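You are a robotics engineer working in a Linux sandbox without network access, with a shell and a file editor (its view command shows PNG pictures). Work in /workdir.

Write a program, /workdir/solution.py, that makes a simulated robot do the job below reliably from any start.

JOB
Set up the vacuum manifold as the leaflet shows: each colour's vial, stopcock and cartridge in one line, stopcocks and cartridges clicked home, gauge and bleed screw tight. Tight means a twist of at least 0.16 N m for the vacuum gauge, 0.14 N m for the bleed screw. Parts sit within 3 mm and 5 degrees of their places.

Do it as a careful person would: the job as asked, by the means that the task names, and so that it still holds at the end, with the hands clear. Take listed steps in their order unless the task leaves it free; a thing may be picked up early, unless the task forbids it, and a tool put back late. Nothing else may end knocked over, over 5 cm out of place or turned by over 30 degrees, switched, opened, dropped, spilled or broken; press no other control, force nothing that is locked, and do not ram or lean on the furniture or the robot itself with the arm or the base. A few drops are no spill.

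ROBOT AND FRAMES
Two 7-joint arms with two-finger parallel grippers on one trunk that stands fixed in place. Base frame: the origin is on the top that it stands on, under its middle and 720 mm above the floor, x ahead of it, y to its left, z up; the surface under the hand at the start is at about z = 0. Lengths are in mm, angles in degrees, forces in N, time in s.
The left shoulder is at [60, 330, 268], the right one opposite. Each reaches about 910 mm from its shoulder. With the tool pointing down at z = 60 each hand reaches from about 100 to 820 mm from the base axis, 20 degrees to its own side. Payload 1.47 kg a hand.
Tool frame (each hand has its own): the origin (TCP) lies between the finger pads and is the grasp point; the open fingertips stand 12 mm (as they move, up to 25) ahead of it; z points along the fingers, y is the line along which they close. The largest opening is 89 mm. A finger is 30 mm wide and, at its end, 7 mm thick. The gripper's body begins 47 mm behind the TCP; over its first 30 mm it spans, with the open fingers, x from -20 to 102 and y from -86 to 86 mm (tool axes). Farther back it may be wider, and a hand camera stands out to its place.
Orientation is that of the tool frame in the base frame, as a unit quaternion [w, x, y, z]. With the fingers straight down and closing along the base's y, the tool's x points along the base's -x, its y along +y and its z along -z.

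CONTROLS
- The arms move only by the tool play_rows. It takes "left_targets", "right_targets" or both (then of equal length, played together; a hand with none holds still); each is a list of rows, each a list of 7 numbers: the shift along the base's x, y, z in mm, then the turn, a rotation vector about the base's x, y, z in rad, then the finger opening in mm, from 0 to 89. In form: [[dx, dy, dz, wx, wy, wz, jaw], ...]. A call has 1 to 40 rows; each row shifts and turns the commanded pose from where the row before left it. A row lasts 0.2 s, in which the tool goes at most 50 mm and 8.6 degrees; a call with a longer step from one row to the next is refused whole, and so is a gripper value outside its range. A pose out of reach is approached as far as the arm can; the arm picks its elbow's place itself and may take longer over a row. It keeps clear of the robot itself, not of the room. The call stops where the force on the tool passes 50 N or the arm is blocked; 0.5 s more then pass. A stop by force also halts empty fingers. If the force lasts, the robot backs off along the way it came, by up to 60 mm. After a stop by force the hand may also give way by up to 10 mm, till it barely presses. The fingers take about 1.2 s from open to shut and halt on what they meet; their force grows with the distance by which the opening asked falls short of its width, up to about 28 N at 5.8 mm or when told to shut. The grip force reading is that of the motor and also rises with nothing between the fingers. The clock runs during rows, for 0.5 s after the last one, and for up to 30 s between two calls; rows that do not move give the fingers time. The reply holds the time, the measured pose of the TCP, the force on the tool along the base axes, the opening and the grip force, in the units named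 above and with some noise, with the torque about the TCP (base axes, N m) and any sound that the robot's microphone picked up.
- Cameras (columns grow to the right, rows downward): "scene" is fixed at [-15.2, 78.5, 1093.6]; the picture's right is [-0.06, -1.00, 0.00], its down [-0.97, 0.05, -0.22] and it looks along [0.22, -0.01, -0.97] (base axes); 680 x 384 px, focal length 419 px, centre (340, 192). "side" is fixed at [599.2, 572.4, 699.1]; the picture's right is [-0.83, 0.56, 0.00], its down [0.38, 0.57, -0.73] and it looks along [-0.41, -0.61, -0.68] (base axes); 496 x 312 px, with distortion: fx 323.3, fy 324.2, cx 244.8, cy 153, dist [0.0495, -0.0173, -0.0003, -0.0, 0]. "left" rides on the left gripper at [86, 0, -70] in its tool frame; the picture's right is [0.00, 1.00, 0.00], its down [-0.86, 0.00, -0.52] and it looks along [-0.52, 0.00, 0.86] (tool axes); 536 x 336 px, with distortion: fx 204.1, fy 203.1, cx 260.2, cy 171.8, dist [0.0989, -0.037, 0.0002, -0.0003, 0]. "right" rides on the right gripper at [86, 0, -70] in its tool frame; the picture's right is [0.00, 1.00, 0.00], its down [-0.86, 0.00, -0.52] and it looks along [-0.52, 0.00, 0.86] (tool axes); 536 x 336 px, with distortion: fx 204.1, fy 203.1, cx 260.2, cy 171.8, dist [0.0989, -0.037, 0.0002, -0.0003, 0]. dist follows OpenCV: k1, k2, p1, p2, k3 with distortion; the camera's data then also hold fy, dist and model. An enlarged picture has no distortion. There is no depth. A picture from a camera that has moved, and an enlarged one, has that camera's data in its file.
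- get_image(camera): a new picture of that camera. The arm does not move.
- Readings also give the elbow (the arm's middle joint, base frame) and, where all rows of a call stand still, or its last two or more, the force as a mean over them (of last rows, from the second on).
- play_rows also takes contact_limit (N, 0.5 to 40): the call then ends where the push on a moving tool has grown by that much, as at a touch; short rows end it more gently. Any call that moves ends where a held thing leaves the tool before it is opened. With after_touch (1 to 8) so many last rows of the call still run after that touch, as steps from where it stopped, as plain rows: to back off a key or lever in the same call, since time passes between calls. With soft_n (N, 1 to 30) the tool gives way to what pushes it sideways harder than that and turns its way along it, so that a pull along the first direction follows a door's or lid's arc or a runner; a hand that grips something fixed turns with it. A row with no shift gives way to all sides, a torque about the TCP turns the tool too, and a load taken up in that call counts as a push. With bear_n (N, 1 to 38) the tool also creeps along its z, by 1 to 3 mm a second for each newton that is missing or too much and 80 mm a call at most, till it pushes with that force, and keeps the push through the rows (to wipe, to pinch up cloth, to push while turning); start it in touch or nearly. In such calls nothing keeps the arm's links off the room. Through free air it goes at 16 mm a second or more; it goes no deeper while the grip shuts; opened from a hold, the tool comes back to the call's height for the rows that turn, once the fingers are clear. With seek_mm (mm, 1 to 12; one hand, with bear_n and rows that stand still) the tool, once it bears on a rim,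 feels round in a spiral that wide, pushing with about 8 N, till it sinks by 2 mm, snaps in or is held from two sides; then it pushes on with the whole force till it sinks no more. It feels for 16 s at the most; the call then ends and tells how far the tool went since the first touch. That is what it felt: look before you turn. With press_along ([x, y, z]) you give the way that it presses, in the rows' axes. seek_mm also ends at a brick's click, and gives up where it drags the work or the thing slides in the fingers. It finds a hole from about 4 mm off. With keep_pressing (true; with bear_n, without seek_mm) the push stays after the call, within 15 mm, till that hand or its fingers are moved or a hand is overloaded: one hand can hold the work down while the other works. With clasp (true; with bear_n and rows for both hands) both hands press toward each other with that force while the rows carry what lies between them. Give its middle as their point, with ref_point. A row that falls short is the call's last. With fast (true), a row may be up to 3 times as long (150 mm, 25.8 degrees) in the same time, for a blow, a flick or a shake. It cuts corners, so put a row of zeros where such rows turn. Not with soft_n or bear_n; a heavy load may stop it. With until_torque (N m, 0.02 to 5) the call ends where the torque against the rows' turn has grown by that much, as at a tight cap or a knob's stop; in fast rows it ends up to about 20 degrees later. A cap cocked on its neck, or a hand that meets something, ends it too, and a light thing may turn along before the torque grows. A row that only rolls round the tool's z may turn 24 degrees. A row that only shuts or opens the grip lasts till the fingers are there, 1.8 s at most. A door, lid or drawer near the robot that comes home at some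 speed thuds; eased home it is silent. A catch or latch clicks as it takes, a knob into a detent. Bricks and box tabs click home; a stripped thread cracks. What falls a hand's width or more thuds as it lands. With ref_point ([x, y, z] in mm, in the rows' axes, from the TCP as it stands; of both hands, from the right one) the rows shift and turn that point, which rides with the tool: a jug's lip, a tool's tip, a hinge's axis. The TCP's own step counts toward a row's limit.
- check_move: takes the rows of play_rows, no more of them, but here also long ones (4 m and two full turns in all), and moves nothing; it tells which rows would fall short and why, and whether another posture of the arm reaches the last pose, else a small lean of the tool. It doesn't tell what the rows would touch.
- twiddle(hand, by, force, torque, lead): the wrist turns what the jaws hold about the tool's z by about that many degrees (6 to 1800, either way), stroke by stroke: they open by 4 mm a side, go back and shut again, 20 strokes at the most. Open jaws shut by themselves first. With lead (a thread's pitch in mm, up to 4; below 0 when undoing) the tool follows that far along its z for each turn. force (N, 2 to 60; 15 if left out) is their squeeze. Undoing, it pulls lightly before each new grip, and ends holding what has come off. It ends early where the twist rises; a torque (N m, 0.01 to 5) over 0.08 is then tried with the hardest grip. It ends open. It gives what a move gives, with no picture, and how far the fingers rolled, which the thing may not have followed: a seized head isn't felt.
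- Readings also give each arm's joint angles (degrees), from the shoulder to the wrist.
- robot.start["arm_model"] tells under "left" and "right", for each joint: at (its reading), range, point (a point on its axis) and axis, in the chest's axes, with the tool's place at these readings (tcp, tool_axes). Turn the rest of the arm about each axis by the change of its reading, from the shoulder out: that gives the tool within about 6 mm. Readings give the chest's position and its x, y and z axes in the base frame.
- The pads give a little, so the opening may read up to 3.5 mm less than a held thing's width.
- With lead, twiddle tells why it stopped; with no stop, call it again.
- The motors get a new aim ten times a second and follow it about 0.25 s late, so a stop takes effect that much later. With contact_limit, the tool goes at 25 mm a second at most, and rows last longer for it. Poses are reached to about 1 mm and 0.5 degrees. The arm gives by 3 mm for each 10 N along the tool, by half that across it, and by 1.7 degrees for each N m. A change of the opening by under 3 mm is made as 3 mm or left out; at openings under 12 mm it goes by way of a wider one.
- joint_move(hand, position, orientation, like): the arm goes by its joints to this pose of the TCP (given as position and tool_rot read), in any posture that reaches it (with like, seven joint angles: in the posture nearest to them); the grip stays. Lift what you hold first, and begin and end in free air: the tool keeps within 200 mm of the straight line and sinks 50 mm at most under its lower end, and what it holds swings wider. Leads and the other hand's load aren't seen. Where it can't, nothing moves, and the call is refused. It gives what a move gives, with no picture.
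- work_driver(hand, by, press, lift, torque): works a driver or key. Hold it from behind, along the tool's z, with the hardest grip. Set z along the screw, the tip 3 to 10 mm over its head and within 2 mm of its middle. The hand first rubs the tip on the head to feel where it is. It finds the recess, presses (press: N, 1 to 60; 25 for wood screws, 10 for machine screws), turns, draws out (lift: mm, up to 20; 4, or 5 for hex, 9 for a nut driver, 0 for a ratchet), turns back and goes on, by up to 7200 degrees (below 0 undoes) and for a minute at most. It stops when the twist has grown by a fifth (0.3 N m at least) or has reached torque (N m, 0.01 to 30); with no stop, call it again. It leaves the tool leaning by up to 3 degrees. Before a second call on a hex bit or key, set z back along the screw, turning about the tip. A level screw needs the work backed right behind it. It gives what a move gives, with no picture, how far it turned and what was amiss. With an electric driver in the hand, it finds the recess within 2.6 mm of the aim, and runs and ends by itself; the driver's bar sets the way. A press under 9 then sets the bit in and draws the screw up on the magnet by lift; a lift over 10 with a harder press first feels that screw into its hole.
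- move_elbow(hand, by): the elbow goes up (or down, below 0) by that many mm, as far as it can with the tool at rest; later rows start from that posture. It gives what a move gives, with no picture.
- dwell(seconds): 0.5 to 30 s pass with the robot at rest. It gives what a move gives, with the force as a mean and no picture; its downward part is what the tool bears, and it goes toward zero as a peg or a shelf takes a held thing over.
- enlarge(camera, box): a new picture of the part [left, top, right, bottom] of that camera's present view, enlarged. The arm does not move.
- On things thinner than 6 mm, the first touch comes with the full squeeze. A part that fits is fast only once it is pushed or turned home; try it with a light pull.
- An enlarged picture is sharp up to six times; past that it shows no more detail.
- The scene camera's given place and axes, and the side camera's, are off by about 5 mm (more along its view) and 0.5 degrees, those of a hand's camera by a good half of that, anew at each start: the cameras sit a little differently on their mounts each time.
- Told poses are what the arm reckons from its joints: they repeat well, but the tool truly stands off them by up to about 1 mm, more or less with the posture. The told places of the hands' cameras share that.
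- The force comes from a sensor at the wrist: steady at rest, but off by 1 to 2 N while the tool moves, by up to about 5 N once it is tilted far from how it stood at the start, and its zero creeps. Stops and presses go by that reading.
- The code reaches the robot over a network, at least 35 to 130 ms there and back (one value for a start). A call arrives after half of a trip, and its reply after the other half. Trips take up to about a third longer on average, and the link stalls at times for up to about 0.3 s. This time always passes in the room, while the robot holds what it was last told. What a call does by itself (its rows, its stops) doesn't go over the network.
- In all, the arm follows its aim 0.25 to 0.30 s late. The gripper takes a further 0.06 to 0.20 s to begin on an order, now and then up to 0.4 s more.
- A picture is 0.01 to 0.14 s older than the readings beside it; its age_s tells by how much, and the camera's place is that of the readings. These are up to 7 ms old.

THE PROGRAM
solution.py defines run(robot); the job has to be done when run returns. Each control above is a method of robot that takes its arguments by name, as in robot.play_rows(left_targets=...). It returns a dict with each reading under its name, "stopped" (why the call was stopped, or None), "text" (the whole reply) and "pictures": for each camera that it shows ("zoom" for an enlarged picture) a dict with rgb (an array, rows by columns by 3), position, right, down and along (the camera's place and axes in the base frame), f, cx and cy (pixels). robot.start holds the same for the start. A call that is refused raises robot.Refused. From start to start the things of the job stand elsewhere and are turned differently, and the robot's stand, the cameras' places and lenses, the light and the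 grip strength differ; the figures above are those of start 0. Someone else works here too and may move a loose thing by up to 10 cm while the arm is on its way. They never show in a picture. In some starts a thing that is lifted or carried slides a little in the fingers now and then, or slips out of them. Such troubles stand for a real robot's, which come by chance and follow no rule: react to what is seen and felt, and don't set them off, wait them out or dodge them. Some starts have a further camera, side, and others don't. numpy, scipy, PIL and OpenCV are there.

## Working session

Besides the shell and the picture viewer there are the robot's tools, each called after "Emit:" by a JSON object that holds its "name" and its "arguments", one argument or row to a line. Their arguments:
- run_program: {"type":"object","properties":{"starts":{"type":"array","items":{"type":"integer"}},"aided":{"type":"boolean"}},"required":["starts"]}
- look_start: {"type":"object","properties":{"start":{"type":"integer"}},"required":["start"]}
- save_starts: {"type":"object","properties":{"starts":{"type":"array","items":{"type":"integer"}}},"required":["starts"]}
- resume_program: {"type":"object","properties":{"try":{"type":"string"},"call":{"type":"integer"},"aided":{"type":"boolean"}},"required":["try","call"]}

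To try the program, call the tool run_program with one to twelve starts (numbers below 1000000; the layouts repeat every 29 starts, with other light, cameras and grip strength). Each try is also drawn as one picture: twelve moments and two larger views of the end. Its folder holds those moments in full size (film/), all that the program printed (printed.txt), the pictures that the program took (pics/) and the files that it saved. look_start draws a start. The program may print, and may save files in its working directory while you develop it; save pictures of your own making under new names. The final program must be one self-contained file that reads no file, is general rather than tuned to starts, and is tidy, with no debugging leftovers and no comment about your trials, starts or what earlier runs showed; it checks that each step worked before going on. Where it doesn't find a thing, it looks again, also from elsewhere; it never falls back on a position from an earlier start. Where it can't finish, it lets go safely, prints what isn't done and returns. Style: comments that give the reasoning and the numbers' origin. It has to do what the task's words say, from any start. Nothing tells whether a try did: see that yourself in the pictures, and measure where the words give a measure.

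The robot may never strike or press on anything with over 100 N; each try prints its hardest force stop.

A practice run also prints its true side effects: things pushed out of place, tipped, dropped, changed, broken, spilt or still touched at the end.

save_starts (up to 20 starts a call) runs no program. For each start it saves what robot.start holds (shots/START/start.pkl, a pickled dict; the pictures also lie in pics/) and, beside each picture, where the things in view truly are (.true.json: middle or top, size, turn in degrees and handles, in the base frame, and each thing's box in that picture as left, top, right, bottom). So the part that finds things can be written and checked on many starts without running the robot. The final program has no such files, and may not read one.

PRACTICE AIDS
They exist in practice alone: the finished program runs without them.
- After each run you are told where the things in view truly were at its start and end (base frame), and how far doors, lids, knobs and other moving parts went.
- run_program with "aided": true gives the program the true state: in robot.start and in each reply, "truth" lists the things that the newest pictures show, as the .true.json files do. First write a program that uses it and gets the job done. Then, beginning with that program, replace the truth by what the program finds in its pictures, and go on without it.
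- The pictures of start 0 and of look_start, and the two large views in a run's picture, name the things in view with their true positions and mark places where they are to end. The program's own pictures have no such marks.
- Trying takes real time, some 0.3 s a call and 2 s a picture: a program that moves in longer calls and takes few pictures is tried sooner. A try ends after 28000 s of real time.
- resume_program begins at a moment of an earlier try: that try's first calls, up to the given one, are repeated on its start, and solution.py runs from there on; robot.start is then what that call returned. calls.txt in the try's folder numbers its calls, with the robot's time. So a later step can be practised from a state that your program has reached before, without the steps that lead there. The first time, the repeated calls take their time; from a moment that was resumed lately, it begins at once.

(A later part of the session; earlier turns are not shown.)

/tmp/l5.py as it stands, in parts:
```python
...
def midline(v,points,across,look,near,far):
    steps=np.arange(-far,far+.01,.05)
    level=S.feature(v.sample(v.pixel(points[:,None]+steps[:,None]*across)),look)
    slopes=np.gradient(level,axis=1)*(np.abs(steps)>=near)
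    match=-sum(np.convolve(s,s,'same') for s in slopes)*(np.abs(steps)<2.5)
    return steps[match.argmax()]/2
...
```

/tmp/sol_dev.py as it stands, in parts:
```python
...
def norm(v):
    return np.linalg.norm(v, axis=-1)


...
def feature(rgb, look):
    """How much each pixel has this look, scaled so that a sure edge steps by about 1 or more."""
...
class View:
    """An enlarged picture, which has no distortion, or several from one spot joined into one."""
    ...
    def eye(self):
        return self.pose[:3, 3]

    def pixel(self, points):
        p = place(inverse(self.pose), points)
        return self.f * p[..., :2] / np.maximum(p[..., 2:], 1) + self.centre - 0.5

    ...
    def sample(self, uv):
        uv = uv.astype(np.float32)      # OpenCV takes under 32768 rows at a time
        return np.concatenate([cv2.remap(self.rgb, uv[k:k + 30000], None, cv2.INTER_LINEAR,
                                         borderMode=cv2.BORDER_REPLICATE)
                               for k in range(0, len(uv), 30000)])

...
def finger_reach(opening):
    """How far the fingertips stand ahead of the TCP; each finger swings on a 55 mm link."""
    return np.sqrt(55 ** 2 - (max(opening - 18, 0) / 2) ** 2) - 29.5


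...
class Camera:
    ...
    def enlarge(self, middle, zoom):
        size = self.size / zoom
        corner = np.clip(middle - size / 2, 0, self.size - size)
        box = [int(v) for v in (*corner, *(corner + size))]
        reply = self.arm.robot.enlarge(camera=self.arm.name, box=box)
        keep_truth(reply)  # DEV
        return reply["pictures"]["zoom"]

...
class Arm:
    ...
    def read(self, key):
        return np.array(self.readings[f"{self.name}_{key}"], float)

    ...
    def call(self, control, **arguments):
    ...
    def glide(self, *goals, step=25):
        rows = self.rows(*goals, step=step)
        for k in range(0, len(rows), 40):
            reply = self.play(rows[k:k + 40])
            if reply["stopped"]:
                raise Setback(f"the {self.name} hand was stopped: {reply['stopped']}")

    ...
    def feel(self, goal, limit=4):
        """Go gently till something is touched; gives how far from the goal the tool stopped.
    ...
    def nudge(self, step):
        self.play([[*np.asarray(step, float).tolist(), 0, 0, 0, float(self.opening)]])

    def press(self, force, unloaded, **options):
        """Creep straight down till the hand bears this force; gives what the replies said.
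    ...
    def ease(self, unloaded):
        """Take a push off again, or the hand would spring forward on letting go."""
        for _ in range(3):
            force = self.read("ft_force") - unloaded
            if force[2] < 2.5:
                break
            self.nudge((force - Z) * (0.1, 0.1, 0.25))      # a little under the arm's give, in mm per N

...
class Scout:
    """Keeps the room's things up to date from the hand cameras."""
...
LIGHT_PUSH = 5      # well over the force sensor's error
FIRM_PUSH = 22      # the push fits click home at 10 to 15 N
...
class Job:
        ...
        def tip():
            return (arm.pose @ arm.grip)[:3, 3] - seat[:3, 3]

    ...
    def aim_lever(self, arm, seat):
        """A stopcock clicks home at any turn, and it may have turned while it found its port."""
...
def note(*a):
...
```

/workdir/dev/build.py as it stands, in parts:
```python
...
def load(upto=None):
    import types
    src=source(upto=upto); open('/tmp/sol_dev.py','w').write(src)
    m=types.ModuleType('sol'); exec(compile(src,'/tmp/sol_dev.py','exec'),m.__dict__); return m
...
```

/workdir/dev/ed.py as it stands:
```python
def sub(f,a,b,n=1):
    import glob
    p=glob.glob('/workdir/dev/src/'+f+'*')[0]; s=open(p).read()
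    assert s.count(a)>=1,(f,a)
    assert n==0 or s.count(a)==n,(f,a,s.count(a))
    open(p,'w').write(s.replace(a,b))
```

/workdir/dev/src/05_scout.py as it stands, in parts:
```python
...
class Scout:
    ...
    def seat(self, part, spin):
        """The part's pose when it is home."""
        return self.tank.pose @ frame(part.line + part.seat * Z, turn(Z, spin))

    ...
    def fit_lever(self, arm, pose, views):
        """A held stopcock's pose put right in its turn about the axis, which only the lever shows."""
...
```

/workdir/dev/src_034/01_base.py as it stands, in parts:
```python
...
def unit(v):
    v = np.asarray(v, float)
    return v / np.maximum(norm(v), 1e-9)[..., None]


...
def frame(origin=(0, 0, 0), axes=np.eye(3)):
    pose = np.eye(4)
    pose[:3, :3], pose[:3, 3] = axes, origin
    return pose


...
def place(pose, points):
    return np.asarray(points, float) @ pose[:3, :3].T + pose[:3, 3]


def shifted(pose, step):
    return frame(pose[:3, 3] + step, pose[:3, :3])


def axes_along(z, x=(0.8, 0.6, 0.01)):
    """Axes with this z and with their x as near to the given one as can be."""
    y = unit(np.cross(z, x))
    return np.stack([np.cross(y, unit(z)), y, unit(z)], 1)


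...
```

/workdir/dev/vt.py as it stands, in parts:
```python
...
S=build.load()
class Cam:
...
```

```bash
cd /workdir && cat dev/src/03_vision.py | sed -n 1,140p; cat /tmp/l4.py; cat /tmp/r3.py
```

```text
# ---------------------------------------------------------------------------------------------
# Pictures, and fitting shapes to them
# ---------------------------------------------------------------------------------------------

def feature(rgb, look):
    """How much each pixel has this look, scaled so that a sure edge steps by about 1 or more."""
    r, g, b = rgb[..., 0], rgb[..., 1], rgb[..., 2]
    if look == "white":
        return np.log(np.minimum(np.minimum(r, g), b) + 12) / 0.12
    if look == "dark":
        return np.log(g + 12) / -0.12
    if look == "any":
        # Bare steel may match the bench in brightness, yet differ from it in tint.
        return (np.log(g + 12) + 1j * np.log((b + 12) / (r + 12))) / 0.05
    excess = {"red": lambda: (r - np.maximum(g, b) - 0.6 * np.abs(g - b)) / (r + 15) / 0.45,
              "yellow": lambda: (np.minimum(r, g) - b) / (np.maximum(r, g) + 15) / 0.5,
              "green": lambda: (g - np.maximum(r, b)) / (g + 15) / 0.35,
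              "blue": lambda: (b - np.maximum(r, g)) / (b + 15) / 0.45}[look]()
    return 3 * np.clip(excess, 0, 1)


class View:
    """An enlarged picture, which has no distortion, or several from one spot joined into one."""

    def __init__(self, pictures, camera):
        first = pictures[0]
        self.camera, self.f = camera, first["f"]
        self.hands = camera.arm.bodies() + camera.arm.other.bodies()     # as they stood just then
        self.told = frame(first["position"], Rotation.from_matrix(
            np.array([first["right"], first["down"], first["along"]]).T).as_matrix())
        # Each picture's corners, in pixels of the first one and from the optical axis.
        spans = [(np.array([(0, 0), p["rgb"].shape[1::-1]]) - (p["cx"], p["cy"])) * self.f / p["f"]
                 for p in pictures]
        self.centre = -np.min(spans, (0, 1))
        self.size = tuple(np.round(np.max(spans, (0, 1)) + self.centre).astype(int))
        self.rgb = np.full((*self.size[::-1], 3), np.median(first["rgb"], (0, 1)), np.float32)
        for picture, span in zip(pictures, spans):
            scale = self.f / picture["f"]
            warp = np.c_[np.eye(2) * scale, span[0] + self.centre + (scale - 1) / 2]
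            cv2.warpAffine(picture["rgb"].astype(np.float32), warp, self.size, self.rgb,
                           borderMode=cv2.BORDER_TRANSPARENT)
        self.rgb = cv2.GaussianBlur(self.rgb, (0, 0), 0.7) * camera.balance(self.rgb)

    @property
    def pose(self):
        return self.told @ self.camera.correction

    @property
    def eye(self):
        return self.pose[:3, 3]

    def pixel(self, points):
        p = place(inverse(self.pose), points)
        return self.f * p[..., :2] / np.maximum(p[..., 2:], 1) + self.centre - 0.5

    def shows(self, points):
        uv = self.pixel(points)
        return ((uv > 2) & (uv < np.array(self.size) - 3)).all(-1)

    def ray(self, pixel):
        return self.pose[:3, :3] @ unit([*(np.asarray(pixel) + 0.5 - self.centre), self.f])

    def at_height(self, ray, height):
        return self.eye + ray * (height - self.eye[2]) / min(ray[2], -1e-3)

    def sample(self, uv):
        uv = uv.astype(np.float32)      # OpenCV takes under 32768 rows at a time
        return np.concatenate([cv2.remap(self.rgb, uv[k:k + 30000], None, cv2.INTER_LINEAR,
                                         borderMode=cv2.BORDER_REPLICATE)
                               for k in range(0, len(uv), 30000)])

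    def patches(self, colour):
        """Rays to the patches of a colour that have the size of a part, a port or a ring."""
        mask = (feature(self.rgb, colour) > 1.4).astype(np.uint8)
        _, _, stats, centres = cv2.connectedComponentsWithStats(mask)
        rays = []
        for area, centre in zip(stats[1:, 4], centres[1:]):
            ray = self.ray(centre)
            depth = (self.at_height(ray, 20) - self.eye) @ self.pose[:3, 2]
            if ray[2] < -0.3 and 50 < area * (depth / self.f) ** 2 < 2500:
                rays.append(ray)
        return rays

    def coloured(self, points):
        """The share of these points at which the picture has one of the four colours."""
        rgb = self.sample(self.pixel(points)[None])
        return np.mean(np.max([feature(rgb, c) for c in COLOURS], 0) > 1.2)

    def outlines(self, solid, look, area, cell, yaws=(0,), count=6, sides=None):
        """Level poses at which the solid's upper rim matches edges best, by a matched filter."""
        height = solid.middle[2] + solid.half[2]
        x, y = (np.arange(low, high, cell) for low, high in area)
        ground = np.stack([*np.meshgrid(x, y, indexing="ij"), np.full((len(x), len(y)), height)], -1)
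        level = feature(cv2.GaussianBlur(self.sample(self.pixel(ground)), (0, 0), 0.8), look)
        # Slopes as complex numbers; squared, they lose their sign, for rims of no known contrast.
        power = 2 if look == "any" else 1
        slopes = [2 * (np.gradient(c, axis=0) + 1j * np.gradient(c, axis=1))
                  for c in (level.real, level.imag)]
        field = sum(s ** power for s in slopes)
        field = field / (np.abs(field) + 0.5) * self.shows(ground)
        flat = Solid(*[(-h, h) for h in solid.half], rims=(None, WHOLE), round_=solid.round)
        rim = [(e[0], e[2]) for e in flat.edges() if e[5] == WHOLE and (sides is None or sides(e[2]))]
        reach = int(norm(solid.half[:2]) / cell) + 2
        best, heading = np.zeros((2, len(x), len(y)))
        for yaw in yaws:
            kernel = np.zeros((2 * reach + 1,) * 2, complex)
            for point, normal in rim:
                i, j = np.round((turn(Z, yaw) @ point)[:2] / cell).astype(int) + reach
                kernel[i, j] += complex(*(turn(Z, yaw) @ -normal)[:2]) ** power / len(rim)
            match = sum(cv2.filter2D(np.float32(part(field)), -1, np.float32(part(kernel)),
                                     borderType=cv2.BORDER_CONSTANT) for part in (np.real, np.imag))
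            heading[match > best] = yaw
            best = np.maximum(best, match)
        poses = []
        for _ in range(count):
            i, j = np.unravel_index(best.argmax(), best.shape)
            if best[i, j] < 0.2:
                break
            poses.append(frame([x[i], y[j], 0], turn(Z, heading[i, j])))
            best[max(i - reach // 2, 0):i + reach // 2, max(j - reach // 2, 0):j + reach // 2] = 0
        return poses


def find_edges(view, shape, poses, reach, screens=()):
    """Look for the shape's edges within reach of where each pose puts them.

    Gives, for each edge sample in sight: the pose's number, the point, the way across the edge,
    how far that way the picture's edge lies (mm), how sure it is (0 to 1), and the search's step.
    Last come the pose numbers of the samples that the screens hide or the picture misses.
    """
    points, tangents, face_a, face_b, outward, rules, looks = shape.edges
    axes, origins = poses[:, :3, :3], poses[:, :3, 3]
    eyes = np.einsum("hji,hj->hi", axes, view.eye - origins)
    a, b = (eyes @ n.T > (points * n).sum(1) for n in (face_a, face_b))
    h, i = np.nonzero(np.choose(rules, [a ^ b, a, a | b]))
    rays = unit(eyes[h] - points[i])
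    world = np.einsum("nij,nj->ni", axes[h], points[i]) + origins[h]
    colours = np.where(rules[i] == NEAR, -1, looks[i])      # a band's end shows against any background
    bare, seen = ~shape.hides(points[i], rays, colours), view.shows(world)
import sys,pickle; sys.path.insert(0,'/workdir/dev')
from vt import *
res=pickle.load(open('/tmp/lever.pkl','rb'))
def mk(r):
    v=S.View.__new__(S.View); v.rgb=r['rgb'].astype(np.float32); v.told=r['vp']; v.camera=Cam(); v.f=r['f']; v.centre=r['centre']; v.size=r['size']; return v
def midline(v,points,across,look,near,far):
    steps=np.arange(-far,far+.01,.05)
    level=S.feature(v.sample(v.pixel(points[:,None]+steps[:,None]*across)),look)
    slopes=np.gradient(level,axis=1)*(np.abs(steps)>=near)
    match=-sum(np.convolve(s,s,'same') for s in slopes)*(np.abs(steps)<2.5)
    return steps[match.argmax()]/2
def est(r,zs,far,look='white'):
    v=mk(r); tool,pose=r['tool'],r['pose']; y=tool[:3,1]
    tip=S.finger_reach(r['gap'])
    ay=midline(v,S.place(tool,[(15,0,tip-k) for k in range(2,8)]),y,'dark',7.5,16)
    pts=S.place(pose,[(10.6,0,z) for z in zs])
    ly=midline(v,pts,y,look,0,far)+S.place(S.inverse(tool),pts)[:,1].mean()-ay
    z=S.unit(pose[:3,2]-y*(pose[:3,2]@y)); x=np.cross(y,z); x*=np.sign(x@pose[:3,0]); s=ly/10.6
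    x=x*np.sqrt(1-s*s)+y*s
    return np.degrees(np.arctan2(x[1],x[0])),np.degrees(np.arcsin(s)),ay
w=lambda a:(a+180)%360-180
old=np.array([w(np.degrees(np.arctan2(r['pose'][1,0],r['pose'][0,0]))+90-r['yaw']) for r in res])
print('old',old.mean().round(2),old.std().round(2),np.sort(np.abs(old))[-6:].round(1))
for zs in ([9.5,10.5,11.5,12.5],[23,23.5,24,24.5],[9.5,10.5,11.5,12.5,23,23.5,24,24.5],[10,11,12,23,24]):
  for far in (3,3.5,4):
    E=np.array([est(r,zs,far) for r in res]); e=w(E[:,0]+90-np.array([r['yaw'] for r in res]))
    print(zs,far,e.mean().round(2),e.std().round(2),np.sort(np.abs(e))[-6:].round(1),'slope',np.polyfit(E[:,1],e,1).round(3),'ay',E[:,2].std().round(2))
import sys,re,os,ast,time; sys.path.insert(0,'/workdir/dev')
from snap import *
from scipy.spatial.transform import Rotation as Ro
quiet()
R=Snaps('033_start194'); R.load(67); L,A=R.job.arms
files=sorted(glob.glob('/workdir/runs/034_start310/pics/*_zoom.png'),key=lambda f:int(f.split('/')[-1].split('_')[0]))
enl=[l.split() for l in open('/workdir/runs/034_start310/calls.txt') if 'enlarge' in l]
j=json.load(open(dict(zip([int(c[0]) for c in enl],files))[299].replace('.png','.json')))
cam=S.frame(j['position'],Ro.from_matrix(np.array([j['right'],j['down'],j['along']]).T).as_matrix())
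tool=cam@S.inverse(S.frame(S.CAMERA_PLACE,S.turn(S.Y,-31.2)@S.turn(S.Z,90))); print(fmt(tool))
part=[p for p in R.job.scout.parts if p.kind=='bleed'][0]; part.pose=None
A.readings.update(right_position=tool[:3,3],right_tool_rot=np.roll(Ro.from_matrix(tool[:3,:3]).as_quat(),1),right_finger_gap=0.0)
Q=A.solutions(tool); c=A.link_clearance(Q); print(len(Q))
pickle.dump((tool,Q),open('/tmp/stuck.pkl','wb'))
for q,g in list(zip(Q,c))[::max(len(Q)//14,1)]:
    print(np.degrees(q).round().astype(int).tolist(),g.round(),[round(float(x)) for x in next(A.sweep(q[None],A.outline(),10))], 'elbow',A.forward(q)[1][3].round())
```

```bash
cd /workdir && sed -n 1,111p dev/src/01_base.py | sed -n 1,40p; grep -n "def cheapest" -A32 dev/src/01_base.py; grep -n "class Setback" -A16 dev/src/01_base.py; sed -n 1,105p dev/src/09_dev.py | grep -n "def trace" -A22
```

```text
"""Set up the vacuum manifold in the leaflet's order: vials, lid, gauge and bleed screw,
stopcocks, cartridges.

Each thing is a small model of boxes and cylinders. The same models are fitted to the edges in
the hand cameras' pictures and keep the hands clear of the room. A part that stands is taken from
above and set in at once; one that lies is taken across its side and passed to the other hand,
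which holds it from its top. Lengths are in mm, angles in degrees, forces in N.
"""
import contextlib
import copy
import heapq
import itertools
from types import SimpleNamespace

import cv2
import numpy as np
from scipy.spatial.transform import Rotation

X, Y, Z = np.eye(3)


class Setback(Exception):
    """A step did not work out; the part is looked for and tried anew."""
    blame = 1       # how far it counts against the way the part is held


class NoWay(Setback):
    """An arm can't get to where it should."""
    blame = 0.5


class Moved(Setback):
    """The manifold isn't where the plan had it."""
    blame = 0


# ---------------------------------------------------------------------------------------------
# Poses, as 4 x 4 matrices, and a search
# ---------------------------------------------------------------------------------------------

92:def cheapest(options, patience=150000):
93-    """The best of many options, of which only the promising ones are worked out; or None.
94-
95-    Each option is a generator that yields its costs one by one, the quickly known first; a cost
96-    below 0 counts as none. It ends by returning its plan, a list of finer options, or nothing if
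97-    it proves impossible.
98-    """
99-    order = itertools.count()
100-    queue = [(0, next(order), option) for option in options]
101-    while queue and next(order) < patience:
102-        cost, rank, option = heapq.heappop(queue)
103-        try:
104-            heapq.heappush(queue, (cost + max(next(option), 0), rank, option))
105-        except StopIteration as end:
106-            if isinstance(end.value, SimpleNamespace):
107-                end.value.cost = cost
108-                return end.value
109-            for finer in end.value or ():
110-                heapq.heappush(queue, (cost, next(order), finer))
111-    return None
22:class Setback(Exception):
23-    """A step did not work out; the part is looked for and tried anew."""
24-    blame = 1       # how far it counts against the way the part is held
25-
26-
27-class NoWay(Setback):
28-    """An arm can't get to where it should."""
29-    blame = 0.5
30-
31-
32-class Moved(Setback):
33-    """The manifold isn't where the plan had it."""
34-    blame = 0
35-
36-
37-# ---------------------------------------------------------------------------------------------
38-# Poses, as 4 x 4 matrices, and a search
13:def trace(arm, control, arguments, reply):
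14-    extra = [l for l in reply['text'].split('\n') if not l.startswith(('left_', 'right_', 'chest', 'time', 'truth', 'left joints', 'right joints'))]
15-    if control == 'check_move':
16-        if 'short' in reply['text']: note('   .', arm.name, control, extra)
17-        return
18-    opts = {k: v for k, v in arguments.items() if not k.endswith('targets') and k not in ('hand', 'position', 'orientation', 'like', 'press_along')}
19-    if 'like' in arguments: opts['dq'] = round(float(np.abs(arm.read('joint angles') - arguments['like']).max()), 1)
20-    note('   .', '%.1f' % reply.get('time', 0), '#%d' % NCALL[0], arm.name[0], control[:5], opts or '', arm.read('position'), 'F', arm.read('ft_force'), 'gap', arm.gap, [e[:260] for e in extra] or '')
21-TRUTH = {}
22-NPIC = [0]
23-NCALL = [0]
24-def keep_truth(reply):
25-    reply['pictures']['zoom']['index'] = NPIC[0]
26-    NPIC[0] += 1
27-    TRUTH.clear(); TRUTH.update({t['name'].replace('collection ', ''): t for t in reply.get('truth') or []})
28-def error(thing, pose):
29-    t = TRUTH.get('manifold tank' if thing.name == 'tank' else thing.name)
30-    if t is None or pose is None: return 'pic #%d' % NCALL[0]
31-    return 'pic #%d err %s tilt %.0f/%s yaw %s' % (NCALL[0], np.round(place(pose, thing.shape.middle) - t['centre'], 1).tolist(), angle(pose[:3, 2], Z), t['tilt'], t['yaw'])
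32-JOB = []
33-SNAPS = [0, None, 0]
34-def dev_pack(x):
35-    job = JOB[0]
```

```bash
cd /workdir && grep -n -E "PICK bleed|RAKE|SETBACK|short|REFUSED" runs/033_start194/log.txt | cut -c1-330 | head -30; cat runs/034_start310/printed.txt | head -30; cat dev/snap.py
```

```text
361:PICK bleed screw right set in cost 4.18 tool [[136.8, -242.2, 43.1] z[-0.17, -0.119, -0.978] x[0.8, 0.56, -0.21]] w 23.6 37.6 grip [[5.8, 0.0, 42.9] z[-0.208, -0.0, -0.978] x[0.69, 0.71, -0.15]] pic #253 err [0.2, -0.1, 0.2] tilt 0/0 yaw 175.0
364:REFUSED right [32.0, -34.0, 29.0, 156.0, -84.0, -2.0, 140.0] [-23.0, -36.0, 47.0, 154.0, -157.0, -67.0, 148.0] [147.91, -234.49, 166.72] [-0.17, -0.12, -0.98] other [57.0, -10.0, 8.0, 100.0, 1.0, 91.0, 109.0]
366:REFUSED right [6.0, -35.0, 37.0, 155.0, -121.0, -34.0, 145.0] [-23.0, -36.0, 47.0, 154.0, -157.0, -67.0, 148.0] [147.91, -234.49, 166.72] [-0.17, -0.12, -0.98] other [57.0, -10.0, 8.0, 100.0, 1.0, 91.0, 109.0]
368:REFUSED right [3.0, -25.0, 31.0, 152.0, -167.0, -62.0, 167.0] [-28.0, -28.0, 57.0, 158.0, -154.0, -53.0, 150.0] [147.91, -234.49, 106.72] [-0.17, -0.12, -0.98] other [57.0, -10.0, 8.0, 100.0, 1.0, 91.0, 109.0]
370:   . right check_move ["right hand would fall short: row 2 (row 2: the arm would meet the robot's body; short by 9.0 mm and 0.0 degrees; another posture of the arm reaches the last pose)"]
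371:SETBACK the right arm can't reach all the way
372:REFUSED right [-7.0, -17.0, 43.0, 157.0, -165.0, -49.0, 167.0] [-3.0, -27.0, 35.0, 153.0, -165.0, -63.0, 164.0] [147.3, -233.49, 166.44] [-0.17, -0.12, -0.98] other [57.0, -10.0, 8.0, 100.0, 2.0, 91.0, 109.0]
384:PICK bleed screw right set in cost 4.26 tool [[135.5, -241.2, 43.1] z[-0.095, -0.185, -0.978] x[0.45, 0.87, -0.21]] w 23.6 37.6 grip [[5.8, 0.0, 42.9] z[-0.208, -0.0, -0.978] x[0.69, 0.71, -0.15]] pic #272 err [0.1, -0.0, 0.2] tilt 0/0 yaw 175.0
387:REFUSED right [36.0, -34.0, 29.0, 156.0, -85.0, -1.0, 131.0] [-15.0, -38.0, 48.0, 154.0, -158.0, -66.0, 130.0] [141.72, -229.14, 166.72] [-0.1, -0.18, -0.98] other [57.0, -10.0, 8.0, 100.0, 1.0, 91.0, 109.0]
389:REFUSED right [10.0, -37.0, 39.0, 155.0, -120.0, -34.0, 129.0] [-15.0, -38.0, 48.0, 154.0, -158.0, -66.0, 130.0] [141.72, -229.14, 166.72] [-0.1, -0.18, -0.98] other [57.0, -10.0, 8.0, 100.0, 1.0, 91.0, 109.0]
391:REFUSED right [6.0, -27.0, 36.0, 152.0, -168.0, -62.0, 149.0] [-20.0, -30.0, 59.0, 158.0, -155.0, -53.0, 132.0] [141.72, -229.14, 106.72] [-0.1, -0.18, -0.98] other [57.0, -10.0, 8.0, 100.0, 1.0, 91.0, 109.0]
393:   . right check_move ["right hand would fall short: row 2 (row 2: the arm would meet the robot's body; short by 7.0 mm and 0.0 degrees; another posture of the arm reaches the last pose)"]
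394:SETBACK the right arm can't reach all the way
395:REFUSED right [-7.0, -21.0, 51.0, 157.0, -164.0, -50.0, 146.0] [-2.0, -31.0, 41.0, 153.0, -164.0, -63.0, 142.0] [141.55, -228.54, 167.19] [-0.09, -0.18, -0.98] other [57.0, -10.0, 8.0, 100.0, 1.0, 91.0, 109.0]
408:RAKE bleed screw right cost 3.59 [[181.3, -257.9, 26.4] z[0.406, -0.406, -0.819] x[0.71, 0.71, 0.0]] [[128.7, -238.7, 26.4] z[0.406, -0.406, -0.819] x[0.71, 0.71, 0.0]] [[89.8, -199.8, 26.4] z[0.406, -0.406, -0.819] x[0.71, 0.71, 0.0]]
435:PICK bleed screw right pass cost 5.16 tool [[99.3, -184.1, 29.5] z[-0.207, 0.014, -0.978] x[0.98, -0.07, -0.21]] w 15.2 29.2 grip [[-0.9, -0.0, 18.0] z[-0.978, -0.0, 0.208] x[0.0, 1.0, 0.0]] pic #309 err [-0.5, -0.7, 0.0] tilt 90/90 yaw -94.0
628:REFUSED right [34.0, -27.0, -49.0, 153.0, 146.0, -45.0, -123.0] [12.0, -27.0, -26.0, 156.0, 98.0, 12.0, -126.0] [471.33, -424.76, 210.05] [0.8, 0.17, -0.57] other [58.0, -10.0, 7.0, 100.0, 1.0, 91.0, -70.0]
797:REFUSED right [52.0, 8.0, 8.0, 126.0, 73.0, 22.0, 150.0] [18.0, 3.0, 54.0, 114.0, -2.0, 69.0, -96.0] [207.42, 103.01, 226.43] [-0.05, -0.08, -1.0] other [57.0, -10.0, 8.0, 100.0, 1.0, 91.0, -70.0]
799:REFUSED right [40.0, 5.0, 26.0, 120.0, 36.0, 46.0, 27.0] [18.0, 3.0, 54.0, 114.0, -2.0, 69.0, -96.0] [207.42, 103.01, 226.43] [-0.05, -0.08, -1.0] other [57.0, -10.0, 8.0, 100.0, 1.0, 91.0, -70.0]
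855:REFUSED right [42.0, -19.0, -14.0, 142.0, 161.0, -62.0, 130.0] [54.0, 12.0, -9.0, 110.0, 82.0, -2.0, 119.0] [576.51, 81.84, 308.9] [0.63, 0.57, -0.53] other [57.0, -10.0, 8.0, 100.0, 1.0, 91.0, -70.0]
857:REFUSED right [42.0, -4.0, -6.0, 126.0, 123.0, -32.0, 123.0] [54.0, 12.0, -9.0, 110.0, 82.0, -2.0, 119.0] [576.51, 81.84, 308.9] [0.63, 0.57, -0.53] other [57.0, -10.0, 8.0, 100.0, 1.0, 91.0, -70.0]
the right arm can't reach all the way
the right arm can't reach all the way
the bleed screw isn't where it was
the bleed screw can't be found
the bleed screw can't be found
the fingers didn't get the bleed screw right
the fingers didn't get the bleed screw right
the bleed screw can't be found
the bleed screw can't be found
the bleed screw isn't where it was
the bleed screw isn't where it was
the bleed screw isn't where it was
Not done: red stopcock, yellow stopcock, green stopcock, blue stopcock, red cartridge, yellow cartridge, green cartridge, blue cartridge, bleed screw
"""R=Snaps('016_start0'); job,call,args=R.load(k) restores the world at snapshot @k with the CURRENT source."""
import sys,pickle,glob,json,numpy as np,cv2
sys.path.insert(0,'/workdir/dev')
from vt import S,draw,label,mont,geo
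from types import SimpleNamespace
def fmt(x):
    if isinstance(x,np.ndarray):
        if x.shape==(4,4): return '[%s z%s x%s]'%(np.round(x[:3,3],1).tolist(),np.round(x[:3,2],3).tolist(),np.round(x[:3,0],2).tolist())
        return np.round(x,2).tolist()
    return round(float(x),2) if isinstance(x,(float,np.floating)) else x
def loud(): S.note=lambda *a: print(*[fmt(x) for x in a])
def quiet(): S.note=lambda *a: None
loud()
class Snaps:
    def __init__(s,d):
        s.dir=glob.glob(f'/workdir/runs/{d}')[0]; s.start=int(s.dir.split('start')[-1]); s.snaps=[]
        with open(s.dir+'/snaps.pkl','rb') as f:
            while True:
                try: s.snaps.append(pickle.load(f))
                except Exception: break
        s.files=sorted(glob.glob(s.dir+'/pics/*_zoom.png'),key=lambda f:int(f.split('/')[-1].split('_')[0]))
        class R:
            start=pickle.load(open(f'/workdir/shots/{s.start%29}/start.pkl','rb'))
            class Refused(Exception): pass
        s.job=S.Job(R)
    def arms(s,w):
        s.job.arms[0].readings.update(w['readings'])
        for a,(load,grip,opening,corr,gains) in zip(s.job.arms,w['arms']):
            a.load,a.grip,a.opening=s.unpack(load),None if grip is None else grip.copy(),opening
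            a.camera.correction=corr
            if gains is not None: a.camera.gains=gains
    def unpack(s,x):
        if isinstance(x,tuple) and x and isinstance(x[0],str):
            if x[0]=='@arm': return s.job.arms[x[1]=='right']
            if x[0]=='@thing': return s.job.room.things[x[1]]
            if x[0]=='@ns': return SimpleNamespace(**{k:s.unpack(v) for k,v in x[1].items()})
            if x[0]=='@view':
                s.arms(x[3]); v=S.View([geo.load(s.files[i]) for i in x[2]],s.job.arms[x[1]=='right'].camera); v.files=[s.files[i] for i in x[2]]; return v
        if isinstance(x,list): return [s.unpack(y) for y in x]
        return x
    def load(s,k):
        sn=s.snaps[k]; w=sn['world']; job=s.job
        args=s.unpack(sn['args']); kw={q:s.unpack(v) for q,v in sn['kw'].items()}
        s.arms(w)
        for t,p,l in zip(job.room.things,w['poses'],w['leads']):
            t.pose=p
            if hasattr(t,'leads'): t.leads=list(l)
        job.scout.home.clear(); job.scout.home.update(s.unpack(w['home']))
        job.planner.failures[:]=[tuple(f) for f in s.unpack(w['failures'])]; job.planner.known.clear()
        S.TRUTH.clear(); S.TRUTH.update(w['truth']); S.NCALL[0]=w['call']
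        owner={'Scout':job.scout,'Planner':job.planner,'Arm':s.unpack(sn['self']),'Job':job}[sn['cls']]
        s.truth=w['truth']; s.name=sn['name']; s.args=args; s.kw=kw
        return getattr(owner,sn['name']),args,kw
    def redo(s,k):
        f,a,kw=s.load(k); return f(*a,**kw)
    def find(s,name): return [k for k,x in enumerate(s.snaps) if x['name']==name]
    def show(s,k,size=300):
        """pictures of a snapshot's fit, after redoing it"""
        f,a,kw=s.load(k); r=f(*a,**kw); sc=s.job.scout
        if s.name=='fit_grip': thing=a[0].load; pose=a[0].pose@a[0].grip
        else: thing=a[0]; pose=r if isinstance(r,np.ndarray) else thing.pose
        if pose is None: return [label(cv2.resize(np.clip(v.rgb,0,255).astype(np.uint8)[...,::-1],(size,size)),f'{k} none') for v in a[1]]
        return [label(draw(v,thing.shape,pose,size,screens=sc.screens(),span=max(2.6*thing.shape.radius,60) if thing.shape.radius<100 else 250),f'{s.start}@{k} {s.name} {thing.name}') for v in a[1][:4]]
def sheet(ims,cols=5,out='/workdir/view/a.png'):
    while len(ims)%cols: ims.append(np.zeros_like(ims[0]))
    cv2.imwrite(out,np.vstack([np.hstack(ims[i:i+cols]) for i in range(0,len(ims),cols)]))
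if __name__=='__main__':
    ims=[]
    for spec in sys.argv[1:]:
        d,ks=spec.split(':'); R=Snaps(d)
        for k in ks.split(','): ims+=R.show(int(k))
    sheet(ims,min(len(ims),4))
```

```bash
cd /workdir && cat > /tmp/e1.py <<'EOF'
import sys; sys.path.insert(0,'/workdir/dev')
from ed import sub
# 1. clicks
sub('04','''        self.load = self.grip = None        # the part in the hand, and its pose in the tool's frame
''','''        self.load = self.grip = None        # the part in the hand, and its pose in the tool's frame
        self.clicked = False                # whether that has been heard to click home
''')
sub('04','''        self.readings.update(reply)
''','''        self.readings.update(reply)
        self.clicked |= "snap" in reply["text"]
''')
sub('04','''        reply = self.arm.robot.enlarge(camera=self.arm.name, box=box)
''','''        reply = self.arm.call("enlarge", camera=self.arm.name, box=box)
''')
sub('09','''    extra = [l for l in reply['text']''','''    if control == 'enlarge' and 'snap' not in reply['text']: return
    extra = [l for l in reply['text']''')
sub('04','''        """Creep straight down till the hand bears this force; gives what the replies said.
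''','''        """Creep straight down till the hand bears this force.
''')
sub('04','''        text = ""
        for _ in range(4):''','''        for _ in range(4):''')
sub('04','''            text += reply["text"]
''','')
sub('04','''                break
        return text
''','''                break
''')
sub('07','''        unloaded = arm.read("ft_force")
        if arm.feel(shifted(tool, (part.mouth + 4) * Z)) > 3:''','''        unloaded, arm.clicked = arm.read("ft_force"), False
        if arm.feel(shifted(tool, (part.mouth + 4) * Z)) > 3:''')
sub('07','''        heard = arm.press(12 if''','''        arm.press(12 if''')
sub('07','''        if tip()[2] > entered and "snap" not in heard:      # it may be on the hole's rim''','''        if tip()[2] > entered and not arm.clicked:      # it may be on the hole's rim''')
sub('07','''            heard += arm.press(7 if''','''            arm.press(7 if''')
sub('07','''        if part.kind == "stopcock" and "snap" not in heard:
            arm.ease(unloaded)
            self.aim_lever(arm, seat)
        if part.kind in ("stopcock", "cartridge"):
            for _ in range(2):
                if "snap" not in heard and tip()[2] < part.mouth:
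                    heard += arm.press(FIRM_PUSH, unloaded)
                    note('  firm', part.kind, tip())  # DEV
            done = "snap" in heard
        arm.ease(unloaded)
        if not (done or (part.kind not in ("vial", "lid") and self.holds_fast(arm, seat[:3, 3]))):
''','''        arm.ease(unloaded)
        if part.kind == "stopcock" and not arm.clicked:
            self.aim_lever(arm, seat)
        if part.kind in ("stopcock", "cartridge"):
            for _ in range(3):      # one that is a little cocked may click only as the push comes off
                if not arm.clicked and tip()[2] < part.mouth:
                    arm.press(FIRM_PUSH, unloaded)
                    note('  firm', part.kind, tip())  # DEV
                    arm.ease(unloaded)
            done = arm.clicked
        if not (done or (part.kind not in ("vial", "lid") and self.holds_fast(arm, unloaded))):
''')
# 2. weigh
import glob
p=glob.glob('/workdir/dev/src/07*')[0]; s=open(p).read()
a=s.index('    def holds_fast'); b=s.index('    def aim_lever')
s=s[:a]+'''    @staticmethod
    def holds_fast(arm, unloaded):
        """Whether a part that seems not to be in is in after all; it would carry the lid off.

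        Raised by 8 mm, a loose part is out of its port's grip, but the lid hangs on with about 3 N.
        """
        start = arm.pose
        for _ in range(8):
            if arm.pose[2, 3] < start[2, 3] + 8:
                arm.nudge(3 * Z)
        arm.call("dwell", seconds=0.5)
        note('  HOLDS', arm.pose[2, 3] - start[2, 3], unloaded - arm.read("ft_force"))  # DEV
        if (unloaded - arm.read("ft_force"))[2] < 1:
            return False
        arm.glide(start, step=2)
        arm.press(LIGHT_PUSH, unloaded)
        arm.ease(unloaded)
        return True

'''+s[b:]
open(p,'w').write(s)
# 3. crash
sub('05','''        found = []
        for view, floor in itertools.product(views, floors):''','''        found, screens = [], [p for p in self.home if p.pose is not None]
        for view, floor in itertools.product(views, floors):''')
sub('05','LEVEL, screens=self.home) for pose in poses[:40]]','LEVEL, screens=screens) for pose in poses[:40]]')
# 4. lever
sub('03','''    def outlines(self, solid''','''    def midline(self, points, across, look, near, far):
        """How far across from these points the picture is most alike on both sides, judged by its
        edges from near to far. Unlike a single edge, that doesn't shift with blur or light."""
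        steps = np.arange(-far, far + 0.01, 0.05)
        level = feature(self.sample(self.pixel(points[:, None] + steps[:, None] * across)), look)
        slopes = np.gradient(level, axis=1) * (np.abs(steps) >= near)
        match = -sum(np.convolve(s, s, "same") for s in slopes)     # at twice the line's offset
        return steps[(match * (np.abs(steps) < 4)).argmax()] / 2

    def outlines(self, solid''')
sub('05','''    def look_at_load(self, eye, arm):''','''    def sight_lever(self, arm):
        """A stopcock's pose in the hand that holds its top, to within a degree about its axis."""
        view, tool = self.look_at_load(arm, arm), arm.pose
        pose, across = self.fit_lever(arm, tool @ arm.grip, [view]), tool[:3, 1]
        if arm.gap > 13.4:      # a pad rests on the lever
            return pose
        # Shut on the body, the fingertips have its axis midway between them. The lever's two ends,
        # 10.6 mm from the axis, stand clear of its hub.
        tips = place(tool, [(15, 0, finger_reach(arm.gap) - k) for k in range(2, 8)])
        ends = place(pose, [(10.6, 0, z) for z in (9.5, 10.5, 11.5, 12.5, 23, 23.5, 24, 24.5)])
        aside = ((ends.mean(0) - tool[:3, 3]) @ across + view.midline(ends, across, "white", 0, 3)
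                 - view.midline(tips, across, "dark", 7.5, 16))
        ahead = unit(pose[:3, 0] - across * (pose[:3, 0] @ across))
        return frame(pose[:3, 3], axes_along(pose[:3, 2], aside * across + np.sqrt(max(10.6 ** 2 - aside ** 2, 0)) * ahead))

    def look_at_load(self, eye, arm):''')
sub('07','''            pose = self.scout.fit_lever(arm, arm.pose @ arm.grip, [self.scout.look_at_load(arm, arm)])
''','''            pose = self.scout.sight_lever(arm)
''')
sub('05','''        things = (self.tank, self.lid, *self.parts, *(arm.base for arm in self.arms))''','''        things = (self.tank, self.lid, self.holders[1], *self.parts, *(arm.base for arm in self.arms))''')
EOF
python /tmp/e1.py && grep -n "def axes_along" -A10 dev/src/01_base.py && sed -n 250,275p dev/src/05_scout.py && grep -n "VIAL_HOLDER =" -A6 dev/src/02_shapes.py && python - <<'EOF'
import pickle,numpy as np
r=pickle.load(open('/tmp/lever.pkl','rb')); print(len(r),r[0].keys())
EOF
grep -n "enlarge" -A3 runs/034_start303/calls.txt | head -8
```

```text
76:def axes_along(z, x=(0.8, 0.6, 0.01)):
77-    """Axes with this z and with their x as near to the given one as can be."""
78-    y = unit(np.cross(z, x))
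79-    return np.stack([np.cross(y, unit(z)), y, unit(z)], 1)
80-
81-
82-def pointing_down(yaw, lean=0):
83-    """Tool axes. At yaw 0 the camera is on the robot's side; a lean lifts the camera's side."""
84-    return turn(Z, yaw) @ np.diag([-1.0, 1, -1]) @ turn(Y, lean)
85-
86-
            found.append((score - 0.2 * twice - self.tint(part, pose, views), score, pose, spot))
        found.sort(key=lambda f: -f[0])
        sure = SURE + 0.05 * (part.kind == "bleed")
        for merit, score, pose, spot in found:
            others = [self.fit_at(rival, spot, views)[0] for rival in rivals] if merit > sure else []
            note('locate', part.name, merit, pose, 'rivals', np.array(others), error(part, pose))  # DEV
            if merit > sure and score > max(others, default=0):
                return pose
        # A near miss is worth a better look.
        part.leads = [pose for merit, _, pose, _ in found[:1] if 0.4 < merit <= sure] + part.leads
        if part.kind == "vial":     # its band and its ring make one patch, which misleads the search above
            score, pose = self.fit_in_ring(part, views)
            if score > IN_RING:
                return pose
        return None

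    def track(self, thing, views, stray=LEVEL, least=SURE, screens=None):
        """Correct a pose that is nearly known; says whether the thing is still there."""
        poses = [shifted(thing.pose, step) for step in (0 * X, 5 * X, -5 * X, 5 * Y, -5 * Y)]
        score, pose = fit(views, thing.shape, poses, stray, screens=self.screens() if screens is None else screens)
        note('track', thing.name, score, pose, 'moved', norm(place(pose, thing.shape.middle) - thing.middle), error(thing, pose))  # DEV
        if score > least:
            thing.pose = pose
        return score > least

    def calibrate(self, views):
154:VIAL_HOLDER = Shape(Solid((-95, 95), (-20, 20), (0, 25), "dark"))
155-LEVER = Shape(cylinder(6.5, (7, 28)), Solid((9.5, 11.7), (-1.8, 1.8), (8.6, 24.2), "white"))      # a stopcock's
156-# A leaflet's frame lies in its face, with x along the foot and y up the slope.
157-LEAFLET = Shape(Solid((-210, 210), (0, 298), (0, 0), "white", (None, WHOLE)),
158-                Solid((-215, 215), (0, 303), (-130, 0), clear=True))
159-LEAFLET_SLOPE = 63
160-
197 dict_keys(['d', 'k', 'pose', 'tool', 'gap', 'yaw', 'rgb', 'vp', 'f', 'centre', 'size'])
2:2 3.9 s enlarge
3:3 4.0 s enlarge
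4:4 4.1 s enlarge
5:5 4.2 s enlarge
6:6 4.3 s enlarge
7:7 4.4 s enlarge
8-8 8.4 s joint_move
9:9 8.5 s enlarge
```

```bash
cd /workdir && grep -n "readings" dev/src/09_dev.py; cat > /tmp/l5.py <<'EOF'
import sys,pickle; sys.path.insert(0,'/workdir/dev')
from vt import *
from types import SimpleNamespace as NS
res=pickle.load(open('/tmp/lever.pkl','rb'))
def mk(r):
    v=S.View.__new__(S.View); v.rgb=r['rgb'].astype(np.float32); v.told=r['vp']; v.camera=Cam(); v.f=r['f']; v.centre=r['centre']; v.size=r['size']; return v
w=lambda a:(a+180)%360-180
E=[]
for r in res:
    me=NS(look_at_load=lambda a,b:mk(r), fit_lever=lambda a,p,v:r['pose'])
    p=S.Scout.sight_lever(me,NS(pose=r['tool'],grip=np.eye(4),gap=r['gap']))
    E.append([w(np.degrees(np.arctan2(q[1,0],q[0,0]))+90-r['yaw']) for q in (r['pose'],p)]+[r['gap']])
E=np.array(E); print(E.mean(0).round(2),E.std(0).round(2),np.sort(np.abs(E),0)[-6:].round(1).T)
EOF
timeout 200 python -u /tmp/l5.py
```

```text
46:    return dict(readings={k: v for k, v in job.arms[0].readings.items() if k.startswith(('left_', 'right_', 'time'))},
[ 0.6   0.05 12.66] [1.39 0.9  0.33] [[ 3.2  3.8  4.7  5.8  5.8  6.7]
 [ 2.2  2.5  3.2  3.7  4.1  4.2]
 [12.9 13.1 13.1 13.3 13.3 13.3]]
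```

```bash
cd /workdir && timeout 250 python -u /tmp/l4.py; ls -la /tmp/l*.py
```

```text
old 0.6 1.39 [3.2 3.8 4.7 5.8 5.8 6.7]
[9.5, 10.5, 11.5, 12.5] 3 0.19 1.47 [ 4.3  4.7  4.7  4.8  5.5 12.4] slope [0.002 0.187] ay 0.49
[9.5, 10.5, 11.5, 12.5] 3.5 0.19 1.53 [ 4.3  4.7  4.7  4.8  5.4 13.8] slope [0.002 0.189] ay 0.49
[9.5, 10.5, 11.5, 12.5] 4 0.17 1.41 [ 4.3  4.7  4.7  4.8  5.4 10.9] slope [0.003 0.176] ay 0.49
[23, 23.5, 24, 24.5] 3 -0.01 0.97 [3.2 3.4 3.5 3.5 3.6 4.9] slope [-0.003 -0.01 ] ay 0.49
[23, 23.5, 24, 24.5] 3.5 0.03 1.12 [3.4 3.5 3.6 4.9 5.1 5.5] slope [0.001 0.028] ay 0.49
[23, 23.5, 24, 24.5] 4 0.06 1.25 [3.5 3.6 4.9 5.6 5.8 7.1] slope [0.005 0.065] ay 0.49
[9.5, 10.5, 11.5, 12.5, 23, 23.5, 24, 24.5] 3 0.05 0.9 [2.2 2.5 3.2 3.7 4.1 4.2] slope [-0.003  0.052] ay 0.49
[9.5, 10.5, 11.5, 12.5, 23, 23.5, 24, 24.5] 3.5 0.12 1.02 [3.2 3.7 4.1 4.2 5.  5.3] slope [0.006 0.127] ay 0.49
[9.5, 10.5, 11.5, 12.5, 23, 23.5, 24, 24.5] 4 0.16 1.14 [3.7 4.1 4.2 5.5 5.5 7. ] slope [0.01  0.163] ay 0.49
[10, 11, 12, 23, 24] 3 0.08 0.92 [1.9 2.4 3.3 4.  4.1 4.3] slope [-0.003  0.079] ay 0.49
[10, 11, 12, 23, 24] 3.5 0.13 1.05 [3.3 4.  4.1 4.3 4.9 5.3] slope [0.005 0.137] ay 0.49
[10, 11, 12, 23, 24] 4 0.17 1.17 [4.  4.1 4.3 5.5 5.6 7. ] slope [0.009 0.173] ay 0.49
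-rw-r--r-- 1 agent agent  757 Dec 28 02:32 /tmp/l1.py
-rw-r--r-- 1 agent agent 1104 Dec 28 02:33 /tmp/l2.py
-rw-r--r-- 1 agent agent 1086 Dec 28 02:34 /tmp/l3.py
-rw-r--r-- 1 agent agent 1734 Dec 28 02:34 /tmp/l4.py
-rw-r--r-- 1 agent agent  721 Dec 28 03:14 /tmp/l5.py
-rw-r--r-- 1 agent agent  934 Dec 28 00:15 /tmp/lv0.py
-rw-r--r-- 1 agent agent  730 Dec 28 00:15 /tmp/lv1.py
-rw-r--r-- 1 agent agent  333 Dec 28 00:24 /tmp/lv10.py
-rw-r--r-- 1 agent agent  244 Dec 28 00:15 /tmp/lv2.py
-rw-r--r-- 1 agent agent 1550 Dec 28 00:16 /tmp/lv3.py
-rw-r--r-- 1 agent agent 2426 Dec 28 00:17 /tmp/lv4.py
-rw-r--r-- 1 agent agent 1774 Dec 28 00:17 /tmp/lv5.py
-rw-r--r-- 1 agent agent 1127 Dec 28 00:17 /tmp/lv6.py
-rw-r--r-- 1 agent agent  415 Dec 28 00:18 /tmp/lv7.py
-rw-r--r-- 1 agent agent 1178 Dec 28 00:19 /tmp/lv8.py
-rw-r--r-- 1 agent agent 1089 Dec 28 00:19 /tmp/lv9.py
-rw-r--r-- 1 agent agent 1230 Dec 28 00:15 /tmp/lvlib.py
```

```bash
cd /workdir && cat >> /tmp/l5.py <<'EOF'
idx=np.argsort(-np.abs(E[:,1]))[:8]
ims=[]
for i in idx:
    r=res[i]; v=mk(r); tool,pose=r['tool'],r['pose']; y=tool[:3,1]
    tips=S.place(tool,[(15,0,S.finger_reach(r['gap'])-k) for k in range(2,8)])
    ends=S.place(pose,[(10.6,0,z) for z in (9.5,10.5,11.5,12.5,23,23.5,24,24.5)])
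    a=v.midline(tips,y,'dark',7.5,16); l=v.midline(ends,y,'white',0,3)
    print(r['d'],r['k'],E[i].round(1),'axis',round(a,2),'lever',round(l,2),'yaw',r['yaw'])
    c=v.pixel(S.place(pose,(8,0,17))); h=int(np.linalg.norm(v.pixel(S.place(pose,(8,0,17))+22*y)-c)); sc=340/(2*h)
    M=np.array([[sc,0,170-sc*c[0]],[0,sc,170-sc*c[1]]]); im=cv2.warpAffine(np.clip(v.rgb,0,255).astype(np.uint8)[...,::-1].copy(),M,(340,340),flags=cv2.INTER_CUBIC)
    for P,col in ((tips+a*y,(0,0,255)),(ends+l*y,(0,200,0))):
        for u in v.pixel(P): cv2.circle(im,tuple(int(round(x)) for x in M@[*u,1]),2,col,-1)
    cv2.putText(im,'%s %.1f'%(r['d'][-12:],E[i,1]),(4,16),0,.5,(0,255,255),1); ims.append(im)
cv2.imwrite('/workdir/view/a.png',np.vstack([np.hstack(ims[:4]),np.hstack(ims[4:])]))
EOF
timeout 200 python -u /tmp/l5.py
```

```text
[ 0.6   0.05 12.66] [1.39 0.9  0.33] [[ 3.2  3.8  4.7  5.8  5.8  6.7]
 [ 2.2  2.5  3.2  3.7  4.1  4.2]
 [12.9 13.1 13.1 13.3 13.3 13.3]]
033_start220 131 [ 4.7  4.2 12.2] axis 0.55 lever -0.08 yaw -93.0
033_start220 142 [ 5.8  4.1 12.2] axis 0.43 lever 0.05 yaw -96.0
033_start220 130 [ 3.   3.7 12.2] axis 0.7 lever -0.0 yaw -95.0
033_start220 132 [ 3.8  3.2 12.2] axis 0.73 lever -0.0 yaw -95.0
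032_start188 91 [ 1.6 -2.5 12.4] axis -1.2 lever 0.47 yaw -94.0
032_start184 117 [ 0.6  2.2 12.5] axis 0.35 lever -0.35 yaw -92.0
029_start146 95 [ 1.1 -2.1 12.9] axis -0.22 lever -0.0 yaw -91.0
032_start190 160 [ 1.6  1.8 12.8] axis -0.02 lever 0.07 yaw -88.0
```

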